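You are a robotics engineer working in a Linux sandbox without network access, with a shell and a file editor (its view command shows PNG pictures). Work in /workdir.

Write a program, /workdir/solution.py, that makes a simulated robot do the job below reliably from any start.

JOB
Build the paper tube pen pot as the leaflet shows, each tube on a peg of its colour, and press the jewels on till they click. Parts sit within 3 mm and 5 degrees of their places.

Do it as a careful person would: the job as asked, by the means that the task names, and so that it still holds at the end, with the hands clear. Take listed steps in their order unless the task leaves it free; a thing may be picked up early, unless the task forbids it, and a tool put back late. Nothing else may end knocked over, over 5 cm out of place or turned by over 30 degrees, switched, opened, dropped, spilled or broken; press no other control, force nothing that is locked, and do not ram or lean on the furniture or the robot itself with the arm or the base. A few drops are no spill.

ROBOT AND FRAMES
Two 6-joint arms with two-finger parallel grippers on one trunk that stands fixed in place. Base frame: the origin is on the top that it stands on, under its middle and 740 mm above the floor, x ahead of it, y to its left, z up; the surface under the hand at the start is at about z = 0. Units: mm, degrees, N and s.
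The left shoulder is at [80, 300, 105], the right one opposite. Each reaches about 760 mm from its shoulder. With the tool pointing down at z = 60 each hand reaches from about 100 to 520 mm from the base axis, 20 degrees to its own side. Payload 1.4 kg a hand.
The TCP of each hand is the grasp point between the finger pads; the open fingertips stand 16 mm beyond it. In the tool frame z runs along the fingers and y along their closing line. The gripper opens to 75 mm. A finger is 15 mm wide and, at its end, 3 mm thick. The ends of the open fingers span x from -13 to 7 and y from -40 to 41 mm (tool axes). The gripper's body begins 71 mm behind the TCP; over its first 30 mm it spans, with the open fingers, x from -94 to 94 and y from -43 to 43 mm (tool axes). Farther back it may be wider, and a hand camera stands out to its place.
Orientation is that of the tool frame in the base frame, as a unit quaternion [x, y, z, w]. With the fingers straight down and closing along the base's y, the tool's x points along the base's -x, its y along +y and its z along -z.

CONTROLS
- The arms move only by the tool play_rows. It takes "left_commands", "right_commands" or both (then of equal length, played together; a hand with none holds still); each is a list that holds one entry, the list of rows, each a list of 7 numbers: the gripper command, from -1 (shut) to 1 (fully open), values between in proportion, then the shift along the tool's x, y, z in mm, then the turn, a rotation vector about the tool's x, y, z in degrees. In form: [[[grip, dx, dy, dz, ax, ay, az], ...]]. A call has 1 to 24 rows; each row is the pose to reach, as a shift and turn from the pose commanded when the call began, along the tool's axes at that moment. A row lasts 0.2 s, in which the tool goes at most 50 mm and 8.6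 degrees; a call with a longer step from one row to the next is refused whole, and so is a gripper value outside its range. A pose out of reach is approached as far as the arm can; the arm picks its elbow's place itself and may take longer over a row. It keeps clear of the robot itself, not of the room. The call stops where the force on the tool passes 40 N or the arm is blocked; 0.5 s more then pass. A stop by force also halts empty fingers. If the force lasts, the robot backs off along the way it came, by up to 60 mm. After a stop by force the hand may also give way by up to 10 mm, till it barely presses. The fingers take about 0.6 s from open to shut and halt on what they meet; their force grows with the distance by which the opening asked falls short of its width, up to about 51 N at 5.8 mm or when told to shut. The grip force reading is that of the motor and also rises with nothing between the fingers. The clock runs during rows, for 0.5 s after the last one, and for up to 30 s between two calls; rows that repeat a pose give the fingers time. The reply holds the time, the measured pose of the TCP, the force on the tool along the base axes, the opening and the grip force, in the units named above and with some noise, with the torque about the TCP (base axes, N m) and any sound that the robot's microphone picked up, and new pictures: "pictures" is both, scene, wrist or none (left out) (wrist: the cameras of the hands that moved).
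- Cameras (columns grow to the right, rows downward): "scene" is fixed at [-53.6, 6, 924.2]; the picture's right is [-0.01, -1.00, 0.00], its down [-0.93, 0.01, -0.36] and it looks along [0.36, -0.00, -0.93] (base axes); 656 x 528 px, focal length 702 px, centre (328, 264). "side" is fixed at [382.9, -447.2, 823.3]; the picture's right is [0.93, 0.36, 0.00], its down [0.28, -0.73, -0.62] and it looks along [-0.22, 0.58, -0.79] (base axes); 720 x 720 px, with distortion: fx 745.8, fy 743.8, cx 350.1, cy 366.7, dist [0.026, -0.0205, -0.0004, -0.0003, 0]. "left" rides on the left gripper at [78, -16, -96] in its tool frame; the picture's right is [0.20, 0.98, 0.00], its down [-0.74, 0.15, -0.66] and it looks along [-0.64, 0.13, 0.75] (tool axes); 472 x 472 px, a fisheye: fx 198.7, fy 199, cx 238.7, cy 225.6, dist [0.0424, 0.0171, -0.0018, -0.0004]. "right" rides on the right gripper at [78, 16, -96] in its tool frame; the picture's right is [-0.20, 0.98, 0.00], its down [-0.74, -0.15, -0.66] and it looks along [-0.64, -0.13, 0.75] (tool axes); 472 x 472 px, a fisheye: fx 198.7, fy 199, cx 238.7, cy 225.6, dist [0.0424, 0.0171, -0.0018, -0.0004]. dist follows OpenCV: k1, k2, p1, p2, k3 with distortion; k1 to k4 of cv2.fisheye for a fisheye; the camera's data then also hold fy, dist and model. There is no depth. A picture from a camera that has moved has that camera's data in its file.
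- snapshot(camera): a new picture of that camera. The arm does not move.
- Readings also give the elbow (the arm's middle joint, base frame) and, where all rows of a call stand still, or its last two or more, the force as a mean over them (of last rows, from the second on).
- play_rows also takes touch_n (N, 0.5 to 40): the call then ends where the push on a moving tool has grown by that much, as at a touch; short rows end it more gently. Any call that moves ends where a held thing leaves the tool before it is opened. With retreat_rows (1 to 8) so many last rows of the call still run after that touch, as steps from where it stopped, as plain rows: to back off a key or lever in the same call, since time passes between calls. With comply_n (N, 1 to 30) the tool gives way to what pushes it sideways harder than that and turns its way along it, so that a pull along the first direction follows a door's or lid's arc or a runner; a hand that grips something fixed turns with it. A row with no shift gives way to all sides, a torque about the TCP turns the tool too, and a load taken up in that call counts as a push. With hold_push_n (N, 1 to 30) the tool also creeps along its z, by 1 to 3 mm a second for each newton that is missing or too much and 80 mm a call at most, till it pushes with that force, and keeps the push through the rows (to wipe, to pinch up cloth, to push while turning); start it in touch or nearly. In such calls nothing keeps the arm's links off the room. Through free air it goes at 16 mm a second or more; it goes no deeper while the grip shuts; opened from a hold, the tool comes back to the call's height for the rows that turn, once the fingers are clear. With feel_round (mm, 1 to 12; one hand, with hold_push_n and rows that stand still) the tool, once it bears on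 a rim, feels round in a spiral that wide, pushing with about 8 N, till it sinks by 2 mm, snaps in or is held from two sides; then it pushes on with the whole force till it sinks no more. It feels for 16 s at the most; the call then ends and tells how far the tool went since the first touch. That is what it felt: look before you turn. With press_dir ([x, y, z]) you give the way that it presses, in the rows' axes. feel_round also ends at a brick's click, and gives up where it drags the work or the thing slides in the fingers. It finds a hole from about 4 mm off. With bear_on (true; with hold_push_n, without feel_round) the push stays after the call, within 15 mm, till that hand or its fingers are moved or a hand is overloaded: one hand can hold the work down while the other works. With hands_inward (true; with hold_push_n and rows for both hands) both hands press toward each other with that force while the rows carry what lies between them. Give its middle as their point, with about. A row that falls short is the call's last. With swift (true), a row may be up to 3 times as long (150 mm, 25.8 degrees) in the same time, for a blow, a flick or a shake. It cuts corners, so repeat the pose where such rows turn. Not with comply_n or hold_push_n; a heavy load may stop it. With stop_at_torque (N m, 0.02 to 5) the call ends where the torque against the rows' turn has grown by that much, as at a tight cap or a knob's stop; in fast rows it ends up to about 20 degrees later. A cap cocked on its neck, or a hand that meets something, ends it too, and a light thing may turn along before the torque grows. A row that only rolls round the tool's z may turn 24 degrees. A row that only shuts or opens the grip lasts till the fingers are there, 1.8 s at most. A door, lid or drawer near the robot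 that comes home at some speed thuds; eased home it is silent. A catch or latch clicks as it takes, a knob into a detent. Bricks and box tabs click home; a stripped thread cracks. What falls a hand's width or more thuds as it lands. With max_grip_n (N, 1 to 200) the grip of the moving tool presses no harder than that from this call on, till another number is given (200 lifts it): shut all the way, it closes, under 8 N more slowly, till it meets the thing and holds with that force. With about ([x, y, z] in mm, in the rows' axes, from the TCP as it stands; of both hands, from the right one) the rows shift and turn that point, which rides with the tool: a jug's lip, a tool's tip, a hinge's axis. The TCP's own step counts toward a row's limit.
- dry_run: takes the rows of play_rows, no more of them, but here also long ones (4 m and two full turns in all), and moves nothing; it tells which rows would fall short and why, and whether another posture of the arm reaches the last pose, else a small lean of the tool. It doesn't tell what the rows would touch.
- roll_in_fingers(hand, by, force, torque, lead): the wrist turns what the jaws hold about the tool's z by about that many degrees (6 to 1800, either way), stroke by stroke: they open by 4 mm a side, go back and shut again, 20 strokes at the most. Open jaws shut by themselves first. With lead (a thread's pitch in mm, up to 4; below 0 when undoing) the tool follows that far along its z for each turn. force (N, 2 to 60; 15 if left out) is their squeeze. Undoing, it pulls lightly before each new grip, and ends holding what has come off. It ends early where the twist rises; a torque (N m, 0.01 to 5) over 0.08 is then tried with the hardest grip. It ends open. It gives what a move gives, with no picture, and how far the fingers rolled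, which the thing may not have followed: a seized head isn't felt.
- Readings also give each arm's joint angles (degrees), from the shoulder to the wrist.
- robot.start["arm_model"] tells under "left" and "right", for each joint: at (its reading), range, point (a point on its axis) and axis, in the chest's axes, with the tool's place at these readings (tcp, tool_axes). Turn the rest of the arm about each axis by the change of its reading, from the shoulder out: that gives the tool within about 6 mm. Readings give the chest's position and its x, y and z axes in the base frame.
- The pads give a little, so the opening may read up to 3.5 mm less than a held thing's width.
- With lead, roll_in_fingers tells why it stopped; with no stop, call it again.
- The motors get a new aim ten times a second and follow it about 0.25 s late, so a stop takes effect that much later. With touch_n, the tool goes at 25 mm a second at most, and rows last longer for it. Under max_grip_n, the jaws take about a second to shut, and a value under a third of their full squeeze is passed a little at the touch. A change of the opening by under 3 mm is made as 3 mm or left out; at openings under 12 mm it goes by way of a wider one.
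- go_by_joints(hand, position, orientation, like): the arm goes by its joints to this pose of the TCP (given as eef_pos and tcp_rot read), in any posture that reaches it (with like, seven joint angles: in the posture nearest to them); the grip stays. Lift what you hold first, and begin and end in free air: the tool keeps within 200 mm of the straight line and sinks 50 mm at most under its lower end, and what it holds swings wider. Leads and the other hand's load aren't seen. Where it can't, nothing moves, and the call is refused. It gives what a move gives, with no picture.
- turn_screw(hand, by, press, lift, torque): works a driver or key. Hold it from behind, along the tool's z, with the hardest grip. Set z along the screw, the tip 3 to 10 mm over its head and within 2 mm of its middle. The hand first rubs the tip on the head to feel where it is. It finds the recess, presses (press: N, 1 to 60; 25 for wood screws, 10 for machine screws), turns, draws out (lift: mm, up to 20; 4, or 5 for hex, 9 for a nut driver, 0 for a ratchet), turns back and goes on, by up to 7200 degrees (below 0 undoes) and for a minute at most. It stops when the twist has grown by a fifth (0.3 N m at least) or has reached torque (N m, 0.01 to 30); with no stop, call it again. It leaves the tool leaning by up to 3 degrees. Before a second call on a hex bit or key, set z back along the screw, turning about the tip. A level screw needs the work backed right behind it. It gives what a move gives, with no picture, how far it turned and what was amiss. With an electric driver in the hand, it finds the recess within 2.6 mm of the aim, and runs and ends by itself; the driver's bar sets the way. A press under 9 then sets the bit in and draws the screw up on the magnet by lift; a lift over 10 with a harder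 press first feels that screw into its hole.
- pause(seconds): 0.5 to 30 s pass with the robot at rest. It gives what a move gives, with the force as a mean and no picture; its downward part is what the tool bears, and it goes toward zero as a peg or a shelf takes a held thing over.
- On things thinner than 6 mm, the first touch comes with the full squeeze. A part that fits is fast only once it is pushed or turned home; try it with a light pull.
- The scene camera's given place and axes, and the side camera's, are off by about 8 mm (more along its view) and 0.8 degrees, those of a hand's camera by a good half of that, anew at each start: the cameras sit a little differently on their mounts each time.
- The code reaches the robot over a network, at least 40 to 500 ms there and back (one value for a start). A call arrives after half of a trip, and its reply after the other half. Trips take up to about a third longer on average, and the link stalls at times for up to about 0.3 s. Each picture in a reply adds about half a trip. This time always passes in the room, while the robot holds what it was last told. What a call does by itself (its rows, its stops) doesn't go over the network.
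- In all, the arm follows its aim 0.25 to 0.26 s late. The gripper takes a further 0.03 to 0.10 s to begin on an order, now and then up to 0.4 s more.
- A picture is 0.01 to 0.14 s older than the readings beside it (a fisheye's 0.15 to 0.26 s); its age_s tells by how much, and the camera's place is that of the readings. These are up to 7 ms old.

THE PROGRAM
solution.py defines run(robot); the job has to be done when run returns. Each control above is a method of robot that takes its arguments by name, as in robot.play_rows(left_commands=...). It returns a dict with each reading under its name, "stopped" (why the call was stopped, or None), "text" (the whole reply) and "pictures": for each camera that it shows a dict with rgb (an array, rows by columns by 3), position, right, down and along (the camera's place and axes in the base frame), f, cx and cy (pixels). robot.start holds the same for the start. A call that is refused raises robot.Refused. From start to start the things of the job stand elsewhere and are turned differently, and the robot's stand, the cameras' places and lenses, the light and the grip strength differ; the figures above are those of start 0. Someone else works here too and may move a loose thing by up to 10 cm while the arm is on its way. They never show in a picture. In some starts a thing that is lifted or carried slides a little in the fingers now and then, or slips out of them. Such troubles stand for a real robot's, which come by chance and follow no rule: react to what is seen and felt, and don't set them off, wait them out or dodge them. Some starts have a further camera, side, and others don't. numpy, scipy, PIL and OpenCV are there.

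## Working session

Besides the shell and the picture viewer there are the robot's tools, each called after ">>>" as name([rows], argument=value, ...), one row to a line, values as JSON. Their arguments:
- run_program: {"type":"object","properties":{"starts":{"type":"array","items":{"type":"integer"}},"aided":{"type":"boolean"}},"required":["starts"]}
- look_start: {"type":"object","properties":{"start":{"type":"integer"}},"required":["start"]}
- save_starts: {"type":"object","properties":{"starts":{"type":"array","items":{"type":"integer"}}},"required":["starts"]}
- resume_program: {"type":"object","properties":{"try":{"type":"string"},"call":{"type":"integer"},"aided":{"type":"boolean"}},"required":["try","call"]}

Start 0 reads:
time_s: 0.0
left_eef_pos: [399.0, 297.9, 124.1]
left_tcp_rot: [-0.001, 1.0, -0.001, 0.002]
left_contact_force: [0.4, -0.6, 0.0]
left_ft_torque: [-0.01, 0.0, 0.01]
left_opening: 75.0
left_grip_force: 0.0
left_joint angles: [0.2, 24.7, 0.0, 74.6, 80.5, 89.9, 0.4]
left_elbow: [190.1, 299.0, 345.0]
right_eef_pos: [397.6, -297.8, 131.5]
right_tcp_rot: [0.001, 1.0, 0.002, -0.002]
right_contact_force: [1.5, 0.0, -0.1]
right_ft_torque: [-0.03, -0.02, 0.02]
right_opening: 75.0
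right_grip_force: 0.1
right_joint angles: [0.2, 25.0, 0.0, 72.6, 82.6, 89.8, 0.4]
right_elbow: [191.0, -298.9, 343.9]
chest position: [0.1, -0.1, 105.0]
chest axes: [[1.0, 0.0, 0.0], [0.0, 1.0, 0.0], [0.0, 0.0, 1.0]]
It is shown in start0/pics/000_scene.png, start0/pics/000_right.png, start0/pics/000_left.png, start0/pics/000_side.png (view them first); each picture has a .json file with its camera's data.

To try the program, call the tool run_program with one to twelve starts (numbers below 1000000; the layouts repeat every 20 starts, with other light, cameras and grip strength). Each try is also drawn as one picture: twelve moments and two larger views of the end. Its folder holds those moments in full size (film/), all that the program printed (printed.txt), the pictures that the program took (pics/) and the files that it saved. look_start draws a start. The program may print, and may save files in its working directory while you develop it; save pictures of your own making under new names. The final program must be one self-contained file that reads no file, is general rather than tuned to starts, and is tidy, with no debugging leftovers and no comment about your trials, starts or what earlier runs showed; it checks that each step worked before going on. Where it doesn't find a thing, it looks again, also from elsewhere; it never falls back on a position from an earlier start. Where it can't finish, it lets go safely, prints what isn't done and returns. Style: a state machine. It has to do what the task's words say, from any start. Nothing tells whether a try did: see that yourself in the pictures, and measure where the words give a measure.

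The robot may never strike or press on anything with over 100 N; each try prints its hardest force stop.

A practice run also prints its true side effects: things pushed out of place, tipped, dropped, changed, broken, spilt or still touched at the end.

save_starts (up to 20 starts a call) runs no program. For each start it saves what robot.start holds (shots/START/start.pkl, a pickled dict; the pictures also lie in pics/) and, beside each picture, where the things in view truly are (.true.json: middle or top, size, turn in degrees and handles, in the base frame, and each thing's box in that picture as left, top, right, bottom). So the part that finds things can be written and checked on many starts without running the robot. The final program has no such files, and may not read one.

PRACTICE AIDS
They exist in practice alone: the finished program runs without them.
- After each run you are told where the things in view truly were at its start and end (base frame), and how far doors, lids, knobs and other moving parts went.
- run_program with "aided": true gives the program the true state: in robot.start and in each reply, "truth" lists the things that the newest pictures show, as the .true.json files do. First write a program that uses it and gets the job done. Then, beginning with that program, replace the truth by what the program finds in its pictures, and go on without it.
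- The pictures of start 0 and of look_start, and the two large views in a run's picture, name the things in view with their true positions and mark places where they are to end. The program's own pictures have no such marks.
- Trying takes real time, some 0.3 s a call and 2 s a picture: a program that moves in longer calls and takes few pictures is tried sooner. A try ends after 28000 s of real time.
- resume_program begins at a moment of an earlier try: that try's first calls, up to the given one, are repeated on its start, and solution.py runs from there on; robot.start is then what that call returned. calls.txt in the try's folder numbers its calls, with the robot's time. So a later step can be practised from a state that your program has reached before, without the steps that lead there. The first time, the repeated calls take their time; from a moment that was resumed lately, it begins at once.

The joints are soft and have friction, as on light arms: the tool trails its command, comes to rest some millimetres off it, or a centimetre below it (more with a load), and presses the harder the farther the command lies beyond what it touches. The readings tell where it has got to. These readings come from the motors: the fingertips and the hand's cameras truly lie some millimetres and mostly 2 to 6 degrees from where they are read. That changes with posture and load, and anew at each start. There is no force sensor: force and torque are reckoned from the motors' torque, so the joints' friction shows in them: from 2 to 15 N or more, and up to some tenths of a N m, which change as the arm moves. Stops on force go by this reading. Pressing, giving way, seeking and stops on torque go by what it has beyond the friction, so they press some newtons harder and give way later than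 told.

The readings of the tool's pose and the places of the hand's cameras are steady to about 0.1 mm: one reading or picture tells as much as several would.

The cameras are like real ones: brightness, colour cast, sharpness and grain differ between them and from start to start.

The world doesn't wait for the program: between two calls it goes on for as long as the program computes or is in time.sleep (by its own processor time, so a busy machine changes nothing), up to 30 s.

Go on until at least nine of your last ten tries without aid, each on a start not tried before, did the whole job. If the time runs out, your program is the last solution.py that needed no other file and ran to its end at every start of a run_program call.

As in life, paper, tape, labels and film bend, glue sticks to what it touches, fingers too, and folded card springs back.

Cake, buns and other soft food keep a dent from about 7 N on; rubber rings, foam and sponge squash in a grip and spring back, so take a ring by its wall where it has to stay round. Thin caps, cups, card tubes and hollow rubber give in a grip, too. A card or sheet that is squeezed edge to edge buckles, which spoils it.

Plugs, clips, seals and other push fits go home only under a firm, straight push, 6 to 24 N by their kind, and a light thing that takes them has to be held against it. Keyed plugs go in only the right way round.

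```bash
cd /workdir; ls -laR . | head -60; nproc; python3 --version
```

```text
.:
total 16
drwxr-xr-x  4 agent agent 4096 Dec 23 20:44 .
drwxr-xr-x 22 root  root  4096 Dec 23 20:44 ..
drwxr-xr-x  2 agent agent 4096 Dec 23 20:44 pics
drwxr-xr-x  3 agent agent 4096 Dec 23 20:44 start0

./pics:
total 8
drwxr-xr-x 2 agent agent 4096 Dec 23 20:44 .
drwxr-xr-x 4 agent agent 4096 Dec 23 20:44 ..

./start0:
total 12
drwxr-xr-x 3 agent agent 4096 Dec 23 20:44 .
drwxr-xr-x 4 agent agent 4096 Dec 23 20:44 ..
drwxr-xr-x 2 agent agent 4096 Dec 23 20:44 pics

./start0/pics:
total 1744
drwxr-xr-x 2 agent agent   4096 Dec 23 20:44 .
drwxr-xr-x 3 agent agent   4096 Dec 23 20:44 ..
-rw-r--r-- 1 agent agent    272 Jan  1  1970 000_left.json
-rw-r--r-- 1 agent agent 290814 Jan  1  1970 000_left.png
-rw-r--r-- 1 agent agent    273 Jan  1  1970 000_right.json
-rw-r--r-- 1 agent agent 286180 Jan  1  1970 000_right.png
-rw-r--r-- 1 agent agent    193 Jan  1  1970 000_scene.json
-rw-r--r-- 1 agent agent 478929 Jan  1  1970 000_scene.png
-rw-r--r-- 1 agent agent    274 Jan  1  1970 000_side.json
-rw-r--r-- 1 agent agent 703237 Jan  1  1970 000_side.png
2
Python 3.13.15
```

View /workdir/start0/pics/000_scene.png

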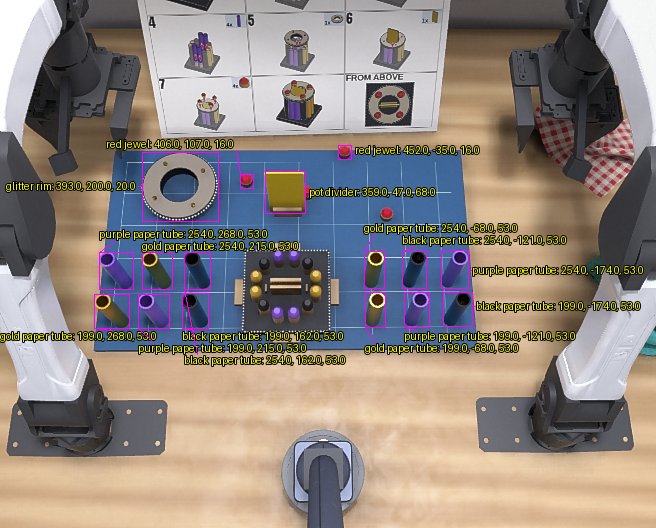

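View /workdir/start0/pics/000_side.png

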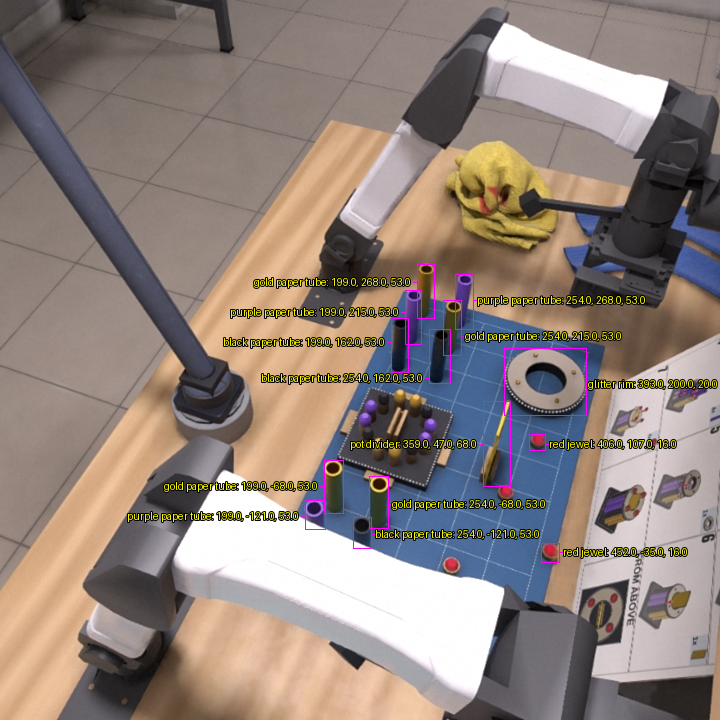

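View /workdir/start0/pics/000_left.png

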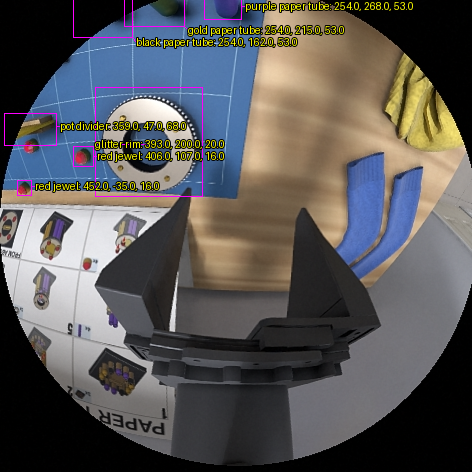

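View /workdir/start0/pics/000_right.png

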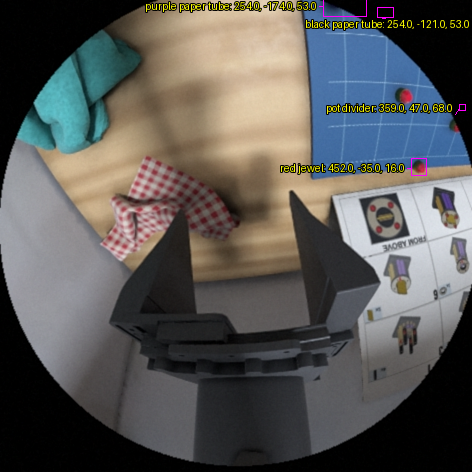

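>>> save_starts(starts=[0,1,2,3,4,5,6,7,8,9,10,11,12,13,14,15,16,17,18,19])

```text
shots/0: start.pkl, pics/000_scene.true.json, pics/000_right.true.json, pics/000_left.true.json, pics/000_side.true.json
shots/1: start.pkl, pics/000_scene.true.json, pics/000_right.true.json, pics/000_left.true.json, pics/000_side.true.json
shots/2: start.pkl, pics/000_scene.true.json, pics/000_right.true.json, pics/000_left.true.json, pics/000_side.true.json
shots/3: start.pkl, pics/000_scene.true.json, pics/000_right.true.json, pics/000_left.true.json, pics/000_side.true.json
shots/4: start.pkl, pics/000_scene.true.json, pics/000_right.true.json, pics/000_left.true.json, pics/000_side.true.json
shots/5: start.pkl, pics/000_scene.true.json, pics/000_right.true.json, pics/000_left.true.json, pics/000_side.true.json
shots/6: start.pkl, pics/000_scene.true.json, pics/000_right.true.json, pics/000_left.true.json, pics/000_side.true.json
shots/7: start.pkl, pics/000_scene.true.json, pics/000_right.true.json, pics/000_left.true.json, pics/000_side.true.json
shots/8: start.pkl, pics/000_scene.true.json, pics/000_right.true.json, pics/000_left.true.json, pics/000_side.true.json
shots/9: start.pkl, pics/000_scene.true.json, pics/000_right.true.json, pics/000_left.true.json, pics/000_side.true.json
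shots/10: start.pkl, pics/000_scene.true.json, pics/000_right.true.json, pics/000_left.true.json, pics/000_side.true.json
shots/11: start.pkl, pics/000_scene.true.json, pics/000_right.true.json, pics/000_left.true.json, pics/000_side.true.json
shots/12: start.pkl, pics/000_scene.true.json, pics/000_right.true.json, pics/000_left.true.json, pics/000_side.true.json
shots/13: start.pkl, pics/000_scene.true.json, pics/000_right.true.json, pics/000_left.true.json, pics/000_side.true.json
shots/14: start.pkl, pics/000_scene.true.json, pics/000_right.true.json, pics/000_left.true.json, pics/000_side.true.json
shots/15: start.pkl, pics/000_scene.true.json, pics/000_right.true.json, pics/000_left.true.json, pics/000_side.true.json
shots/16: start.pkl, pics/000_scene.true.json, pics/000_right.true.json, pics/000_left.true.json, pics/000_side.true.json
shots/17: start.pkl, pics/000_scene.true.json, pics/000_right.true.json, pics/000_left.true.json, pics/000_side.true.json
shots/18: start.pkl, pics/000_scene.true.json, pics/000_right.true.json, pics/000_left.true.json, pics/000_side.true.json
shots/19: start.pkl, pics/000_scene.true.json, pics/000_right.true.json, pics/000_left.true.json, pics/000_side.true.json
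```

```bash
cd /workdir; cat start0/pics/*.json; ls -R shots | head -40; pip list 2>/dev/null | head -50; free -g
```

```text
{"position": [320.4, 282.6, 220.8], "right": [-0.2056, 0.9787, -0.0025], "down": [0.7356, 0.1562, 0.6591], "along": [0.6455, 0.1336, -0.752], "f": 198.7, "cx": 238.7, "cy": 225.6, "fy": 199.0, "dist": [0.0424, 0.0171, -0.0018, -0.0004], "model": "fisheye", "age_s": 0.196}{"position": [318.3, -280.7, 228.3], "right": [0.205, 0.9787, 0.0025], "down": [0.7401, -0.1567, 0.6539], "along": [0.6404, -0.1323, -0.7565], "f": 198.7, "cx": 238.7, "cy": 225.6, "fy": 199.0, "dist": [0.0424, 0.0171, -0.0018, -0.0004], "model": "fisheye", "age_s": 0.199}{"position": [-53.6, 6.0, 924.2], "right": [-0.0134, -0.9999, 0.0], "down": [-0.9344, 0.0126, -0.356], "along": [0.3559, -0.0048, -0.9345], "f": 702.0, "cx": 328.0, "cy": 264.0, "age_s": 0.087}{"position": [382.9, -447.2, 823.3], "right": [0.9329, 0.3601, 0.0], "down": [0.2828, -0.7326, -0.6191], "along": [-0.2229, 0.5776, -0.7853], "f": 745.8, "cx": 350.1, "cy": 366.7, "fy": 743.8, "dist": [0.026, -0.0205, -0.0004, -0.0003, 0], "model": "radial", "age_s": 0.073}shots:
0
1
10
11
12
13
14
15
16
17
18
19
2
3
4
5
6
7
8
9

shots/0:
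pics
start.pkl

shots/0/pics:
000_left.json
000_left.png
000_left.true.json
000_right.json
000_right.png
000_right.true.json
000_scene.json
000_scene.png
000_scene.true.json
000_side.json
000_side.png
000_side.true.json

               total        used        free      shared  buff/cache   available
Mem:               3           0           3           0           0           3
Swap:              0           0           0
```

```bash
cd /workdir; cat shots/0/pics/000_scene.true.json; echo; cat shots/0/pics/000_side.true.json; echo; python3 -c "
import pickle, numpy as np, cv2, scipy
print(np.__version__, cv2.__version__, scipy.__version__)
s=pickle.load(open('shots/0/start.pkl','rb'))
for k,v in s.items():
    if k=='pictures':
        for c,p in v.items(): print(c,{a:(b if a!='rgb' else b.shape) for a,b in p.items()})
    else: print(k,repr(v))
"
```

```text
{"time_s": 0.0, "things": [{"name": "gold paper tube", "centre": [254.0, 215.0, 53.0], "size": [20.0, 19.0, 90.0], "yaw": -90.0, "tilt": 0, "foot_top_z": [8.0, 98.0], "box": [142, 252, 172, 289]}, {"name": "black paper tube", "centre": [199.0, 162.0, 53.0], "size": [20.0, 19.0, 90.0], "yaw": -90.0, "tilt": 0, "foot_top_z": [8.0, 98.0], "box": [182, 293, 208, 328]}, {"name": "purple paper tube", "centre": [199.0, -121.0, 53.0], "size": [20.0, 19.0, 90.0], "yaw": -90.0, "tilt": 0, "foot_top_z": [8.0, 98.0], "box": [404, 292, 429, 327]}, {"name": "purple paper tube", "centre": [254.0, 268.0, 53.0], "size": [20.0, 19.0, 90.0], "yaw": -90.0, "tilt": 0, "foot_top_z": [8.0, 98.0], "box": [99, 252, 133, 289]}, {"name": "black paper tube", "centre": [254.0, -121.0, 53.0], "size": [20.0, 19.0, 90.0], "yaw": -90.0, "tilt": 0, "foot_top_z": [8.0, 98.0], "box": [402, 251, 426, 288]}, {"name": "gold paper tube", "centre": [199.0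, 268.0, 53.0], "size": [20.0, 19.0, 90.0], "yaw": -90.0, "tilt": 0, "foot_top_z": [8.0, 98.0], "box": [94, 294, 129, 328]}, {"name": "gold paper tube", "centre": [199.0, -68.0, 53.0], "size": [20.0, 19.0, 90.0], "yaw": -90.0, "tilt": 0, "foot_top_z": [8.0, 98.0], "box": [365, 292, 385, 327]}, {"name": "black paper tube", "centre": [199.0, -174.0, 53.0], "size": [20.0, 19.0, 90.0], "yaw": -90.0, "tilt": 0, "foot_top_z": [8.0, 98.0], "box": [443, 292, 472, 326]}, {"name": "purple paper tube", "centre": [254.0, -174.0, 53.0], "size": [20.0, 19.0, 90.0], "yaw": -90.0, "tilt": 0, "foot_top_z": [8.0, 98.0], "box": [441, 250, 468, 288]}, {"name": "purple paper tube", "centre": [199.0, 215.0, 53.0], "size": [20.0, 19.0, 90.0], "yaw": -90.0, "tilt": 0, "foot_top_z": [8.0, 98.0], "box": [138, 294, 169, 328]}, {"name": "black paper tube", "centre": [254.0, 162.0, 53.0], "size": [20.0, 19.0, 90.0], "yaw": -90.0, "tilt": 0, "foot_top_z": [8.0, 98.0], "box": [184, 252, 210, 289]}, {"name": "gold paper tube", "centre": [254.0, -68.0, 53.0], "size": [20.0, 19.0, 90.0], "yaw": -90.0, "tilt": 0, "foot_top_z": [8.0, 98.0], "box": [364, 251, 384, 288]}, {"name": "glitter rim", "centre": [393.0, 200.0, 20.0], "size": [104.0, 104.0, 23.0], "yaw": -102.0, "tilt": 0, "foot_top_z": [8.0, 31.0], "box": [142, 152, 218, 221]}, {"name": "pot divider", "centre": [359.0, 47.0, 68.0], "size": [50.0, 3.0, 120.0], "yaw": -90.0, "tilt": 0, "foot_top_z": [8.0, 128.0], "box": [265, 171, 305, 213]}, {"name": "red jewel", "centre": [406.0, 107.0, 16.0], "size": [18.0, 18.0, 16.0], "yaw": -178.0, "tilt": 0, "foot_top_z": [8.0, 24.0], "box": [240, 174, 253, 188]}, {"name": "red jewel", "centre": [452.0, -35.0, 16.0], "size": [18.0, 18.0, 16.0], "yaw": 99.0, "tilt": 0, "foot_top_z": [8.0, 24.0], "box": [338, 145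, 351, 159]}]}
{"time_s": 0.0, "things": [{"name": "gold paper tube", "centre": [254.0, 215.0, 53.0], "size": [20.0, 19.0, 90.0], "yaw": -90.0, "tilt": 0, "foot_top_z": [8.0, 98.0], "box": [443, 300, 461, 355]}, {"name": "black paper tube", "centre": [199.0, 162.0, 53.0], "size": [20.0, 19.0, 90.0], "yaw": -90.0, "tilt": 0, "foot_top_z": [8.0, 98.0], "box": [391, 318, 408, 372]}, {"name": "purple paper tube", "centre": [199.0, -121.0, 53.0], "size": [20.0, 19.0, 90.0], "yaw": -90.0, "tilt": 0, "foot_top_z": [8.0, 98.0], "box": [305, 500, 325, 529]}, {"name": "purple paper tube", "centre": [254.0, 268.0, 53.0], "size": [20.0, 19.0, 90.0], "yaw": -90.0, "tilt": 0, "foot_top_z": [8.0, 98.0], "box": [455, 274, 473, 329]}, {"name": "black paper tube", "centre": [254.0, -121.0, 53.0], "size": [20.0, 19.0, 90.0], "yaw": -90.0, "tilt": 0, "foot_top_z": [8.0, 98.0], "box": [353, 517, 371, 548]}, {"name": "gold paper tube", "centre": [199.0, 268.0, 53.0], "size": [20.0, 19.0, 90.0], "yaw": -90.0, "tilt": 0, "foot_top_z": [8.0, 98.0], "box": [417, 264, 434, 318]}, {"name": "gold paper tube", "centre": [199.0, -68.0, 53.0], "size": [20.0, 19.0, 90.0], "yaw": -90.0, "tilt": 0, "foot_top_z": [8.0, 98.0], "box": [324, 460, 343, 513]}, {"name": "black paper tube", "centre": [199.0, -174.0, 53.0], "size": [20.0, 19.0, 90.0], "yaw": -90.0, "tilt": 0, "foot_top_z": [8.0, 98.0]}, {"name": "purple paper tube", "centre": [254.0, -174.0, 53.0], "size": [20.0, 19.0, 90.0], "yaw": -90.0, "tilt": 0, "foot_top_z": [8.0, 98.0]}, {"name": "purple paper tube", "centre": [199.0, 215.0, 53.0], "size": [20.0, 19.0, 90.0], "yaw": -90.0, "tilt": 0, "foot_top_z": [8.0, 98.0], "box": [405, 290, 421, 344]}, {"name": "black paper tube", "centre": [254.0, 162.0, 53.0], "size": [20.0, 19.0, 90.0], "yaw": -90.0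, "tilt": 0, "foot_top_z": [8.0, 98.0], "box": [429, 329, 450, 383]}, {"name": "gold paper tube", "centre": [254.0, -68.0, 53.0], "size": [20.0, 19.0, 90.0], "yaw": -90.0, "tilt": 0, "foot_top_z": [8.0, 98.0], "box": [369, 476, 388, 528]}, {"name": "glitter rim", "centre": [393.0, 200.0, 20.0], "size": [104.0, 104.0, 23.0], "yaw": -102.0, "tilt": 0, "foot_top_z": [8.0, 31.0], "box": [504, 348, 586, 415]}, {"name": "pot divider", "centre": [359.0, 47.0, 68.0], "size": [50.0, 3.0, 120.0], "yaw": -90.0, "tilt": 0, "foot_top_z": [8.0, 128.0], "box": [483, 401, 510, 486]}, {"name": "red jewel", "centre": [406.0, 107.0, 16.0], "size": [18.0, 18.0, 16.0], "yaw": -178.0, "tilt": 0, "foot_top_z": [8.0, 24.0], "box": [529, 434, 545, 450]}, {"name": "red jewel", "centre": [452.0, -35.0, 16.0], "size": [18.0, 18.0, 16.0], "yaw": 99.0, "tilt": 0, "foot_top_z": [8.0, 24.0], "box": [541, 543, 559, 562]}]}
2.3.5 4.12.0 1.16.1
stopped None
text 'time_s: 0.0\nleft_eef_pos: [399.0, 297.9, 124.1]\nleft_tcp_rot: [-0.001, 1.0, -0.001, 0.002]\nleft_contact_force: [0.4, -0.6, 0.0]\nleft_ft_torque: [-0.01, 0.0, 0.01]\nleft_opening: 75.0\nleft_grip_force: 0.0\nleft_joint angles: [0.2, 24.7, 0.0, 74.6, 80.5, 89.9, 0.4]\nleft_elbow: [190.1, 299.0, 345.0]\nright_eef_pos: [397.6, -297.8, 131.5]\nright_tcp_rot: [0.001, 1.0, 0.002, -0.002]\nright_contact_force: [1.5, 0.0, -0.1]\nright_ft_torque: [-0.03, -0.02, 0.02]\nright_opening: 75.0\nright_grip_force: 0.1\nright_joint angles: [0.2, 25.0, 0.0, 72.6, 82.6, 89.8, 0.4]\nright_elbow: [191.0, -298.9, 343.9]\nchest position: [0.1, -0.1, 105.0]\nchest axes: [[1.0, 0.0, 0.0], [0.0, 1.0, 0.0], [0.0, 0.0, 1.0]]'
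time_s 0.0
left_eef_pos [399.0, 297.9, 124.1]
left_tcp_rot [-0.001, 1.0, -0.001, 0.002]
left_contact_force [0.4, -0.6, 0.0]
left_ft_torque [-0.01, 0.0, 0.01]
left_opening 75.0
left_grip_force 0.0
left_joint angles [0.2, 24.7, 0.0, 74.6, 80.5, 89.9, 0.4]
left_elbow [190.1, 299.0, 345.0]
right_eef_pos [397.6, -297.8, 131.5]
right_tcp_rot [0.001, 1.0, 0.002, -0.002]
right_contact_force [1.5, 0.0, -0.1]
right_ft_torque [-0.03, -0.02, 0.02]
right_opening 75.0
right_grip_force 0.1
right_joint angles [0.2, 25.0, 0.0, 72.6, 82.6, 89.8, 0.4]
right_elbow [191.0, -298.9, 343.9]
chest position [0.1, -0.1, 105.0]
chest axes [[1.0, 0.0, 0.0], [0.0, 1.0, 0.0], [0.0, 0.0, 1.0]]
scene {'position': array([-53.6,   6. , 924.2]), 'right': array([-0.0134, -0.9999,  0.    ]), 'down': array([-0.9344,  0.0126, -0.356 ]), 'along': array([ 0.3559, -0.0048, -0.9345]), 'f': 702.0, 'cx': 328.0, 'cy': 264.0, 'age_s': 0.087, 'rgb': (528, 656, 3)}
right {'position': array([ 318.3, -280.7,  228.3]), 'right': array([0.205 , 0.9787, 0.0025]), 'down': array([ 0.7401, -0.1567,  0.6539]), 'along': array([ 0.6404, -0.1323, -0.7565]), 'f': 198.7, 'cx': 238.7, 'cy': 225.6, 'fy': 199.0, 'dist': array([ 0.0424,  0.0171, -0.0018, -0.0004]), 'model': 'fisheye', 'age_s': 0.199, 'rgb': (472, 472, 3)}
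left {'position': array([320.4, 282.6, 220.8]), 'right': array([-0.2056,  0.9787, -0.0025]), 'down': array([0.7356, 0.1562, 0.6591]), 'along': array([ 0.6455,  0.1336, -0.752 ]), 'f': 198.7, 'cx': 238.7, 'cy': 225.6, 'fy': 199.0, 'dist': array([ 0.0424,  0.0171, -0.0018, -0.0004]), 'model': 'fisheye', 'age_s': 0.196, 'rgb': (472, 472, 3)}
side {'position': array([ 382.9, -447.2,  823.3]), 'right': array([0.9329, 0.3601, 0.    ]), 'down': array([ 0.2828, -0.7326, -0.6191]), 'along': array([-0.2229,  0.5776, -0.7853]), 'f': 745.8, 'cx': 350.1, 'cy': 366.7, 'fy': 743.8, 'dist': array([ 0.026 , -0.0205, -0.0004, -0.0003,  0.    ]), 'model': 'radial', 'age_s': 0.073, 'rgb': (720, 720, 3)}
arm_model {'left': {'at': [0.24, 24.71, 0.0, 74.56, 80.5, 89.88, 0.38], 'range': [[-148.0, 173.0], [-88.0, 118.0], [0.0, 0.0], [2.0, 175.0], [-88.0, 88.0], [2.0, 178.0], [-118.0, 118.0]], 'point': [[60.0, 300.0, -40.9], [80.0, 299.9, 0.0], [80.0, 299.9, 0.0], [190.4, 299.4, 239.9], [441.8, 298.4, 259.6], [481.6, 298.3, 185.8], [442.3, 298.3, 150.3]], 'axis': [[0.0, 0.0, -1.0], [0.0041, 1.0, 0.0], [0.0, 0.0, 0.0], [0.0041, 1.0, 0.0], [0.0041, 1.0, 0.0], [1.0, -0.0041, 0.004], [-0.004, 0.0021, 1.0]], 'slides': [False, False, False, False, False, False, False], 'tcp': [398.8, 298.0, 19.1], 'tool_axes': [[-1.0, -0.0025, -0.004], [-0.0025, 1.0, -0.0021], [0.004, -0.0021, -1.0]]}, 'right': {'at': [0.24, 24.96, 0.0, 72.59, 82.61, 89.83, 0.37], 'range': [[-148.0, 173.0], [-88.0, 118.0], [0.0, 0.0], [2.0, 175.0], [-88.0, 88.0], [2.0, 178.0], [-118.0, 118.0]], 'point': [[60.0, -300.0, -40.9], [80.0, -299.9, 0.0], [80.0, -299.9, 0.0], [191.4, -299.4, 239.4], [442.2, -298.4, 266.7], [481.5, -298.2, 192.6], [441.9, -298.3, 157.4]], 'axis': [[0.0, 0.0, 1.0], [-0.0042, 1.0, 0.0], [0.0, 0.0, 0.0], [-0.0042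, 1.0, 0.0], [-0.0042, 1.0, 0.0], [-1.0, -0.0042, 0.0027], [-0.0027, 0.0029, -1.0]], 'slides': [False, False, False, False, False, False, False], 'tcp': [397.5, -297.8, 26.5], 'tool_axes': [[-1.0, 0.0023, 0.0027], [0.0023, 1.0, 0.0029], [-0.0027, 0.0029, -1.0]]}}
```

```bash
cd /workdir; mkdir -p v; cat > mont.py <<'E'
import cv2, numpy as np, sys
def mont(ims, cols):
    h=max(i.shape[0] for i in ims); w=max(i.shape[1] for i in ims)
    rows=(len(ims)+cols-1)//cols
    o=np.zeros((rows*h,cols*w,3),np.uint8)
    for k,i in enumerate(ims):
        o[(k//cols)*h:(k//cols)*h+i.shape[0],(k%cols)*w:(k%cols)*w+i.shape[1]]=i
    return o
E
python3 -c "
import cv2
from mont import mont
for g in range(2):
  ims=[]
  for s in range(g*10,g*10+10):
    i=cv2.imread(f'shots/{s}/pics/000_scene.png')[:400]
    cv2.putText(i,str(s),(10,390),0,1,(0,0,255),2)
    ims.append(i)
  cv2.imwrite(f'v/m{g}.png',mont(ims,3))
i=cv2.imread('shots/0/pics/000_scene.png')
cv2.imwrite('v/a.png',cv2.resize(i[0:360,80:490],None,fx=4,fy=4,interpolation=cv2.INTER_CUBIC))
"
```

```text
(no output)
```

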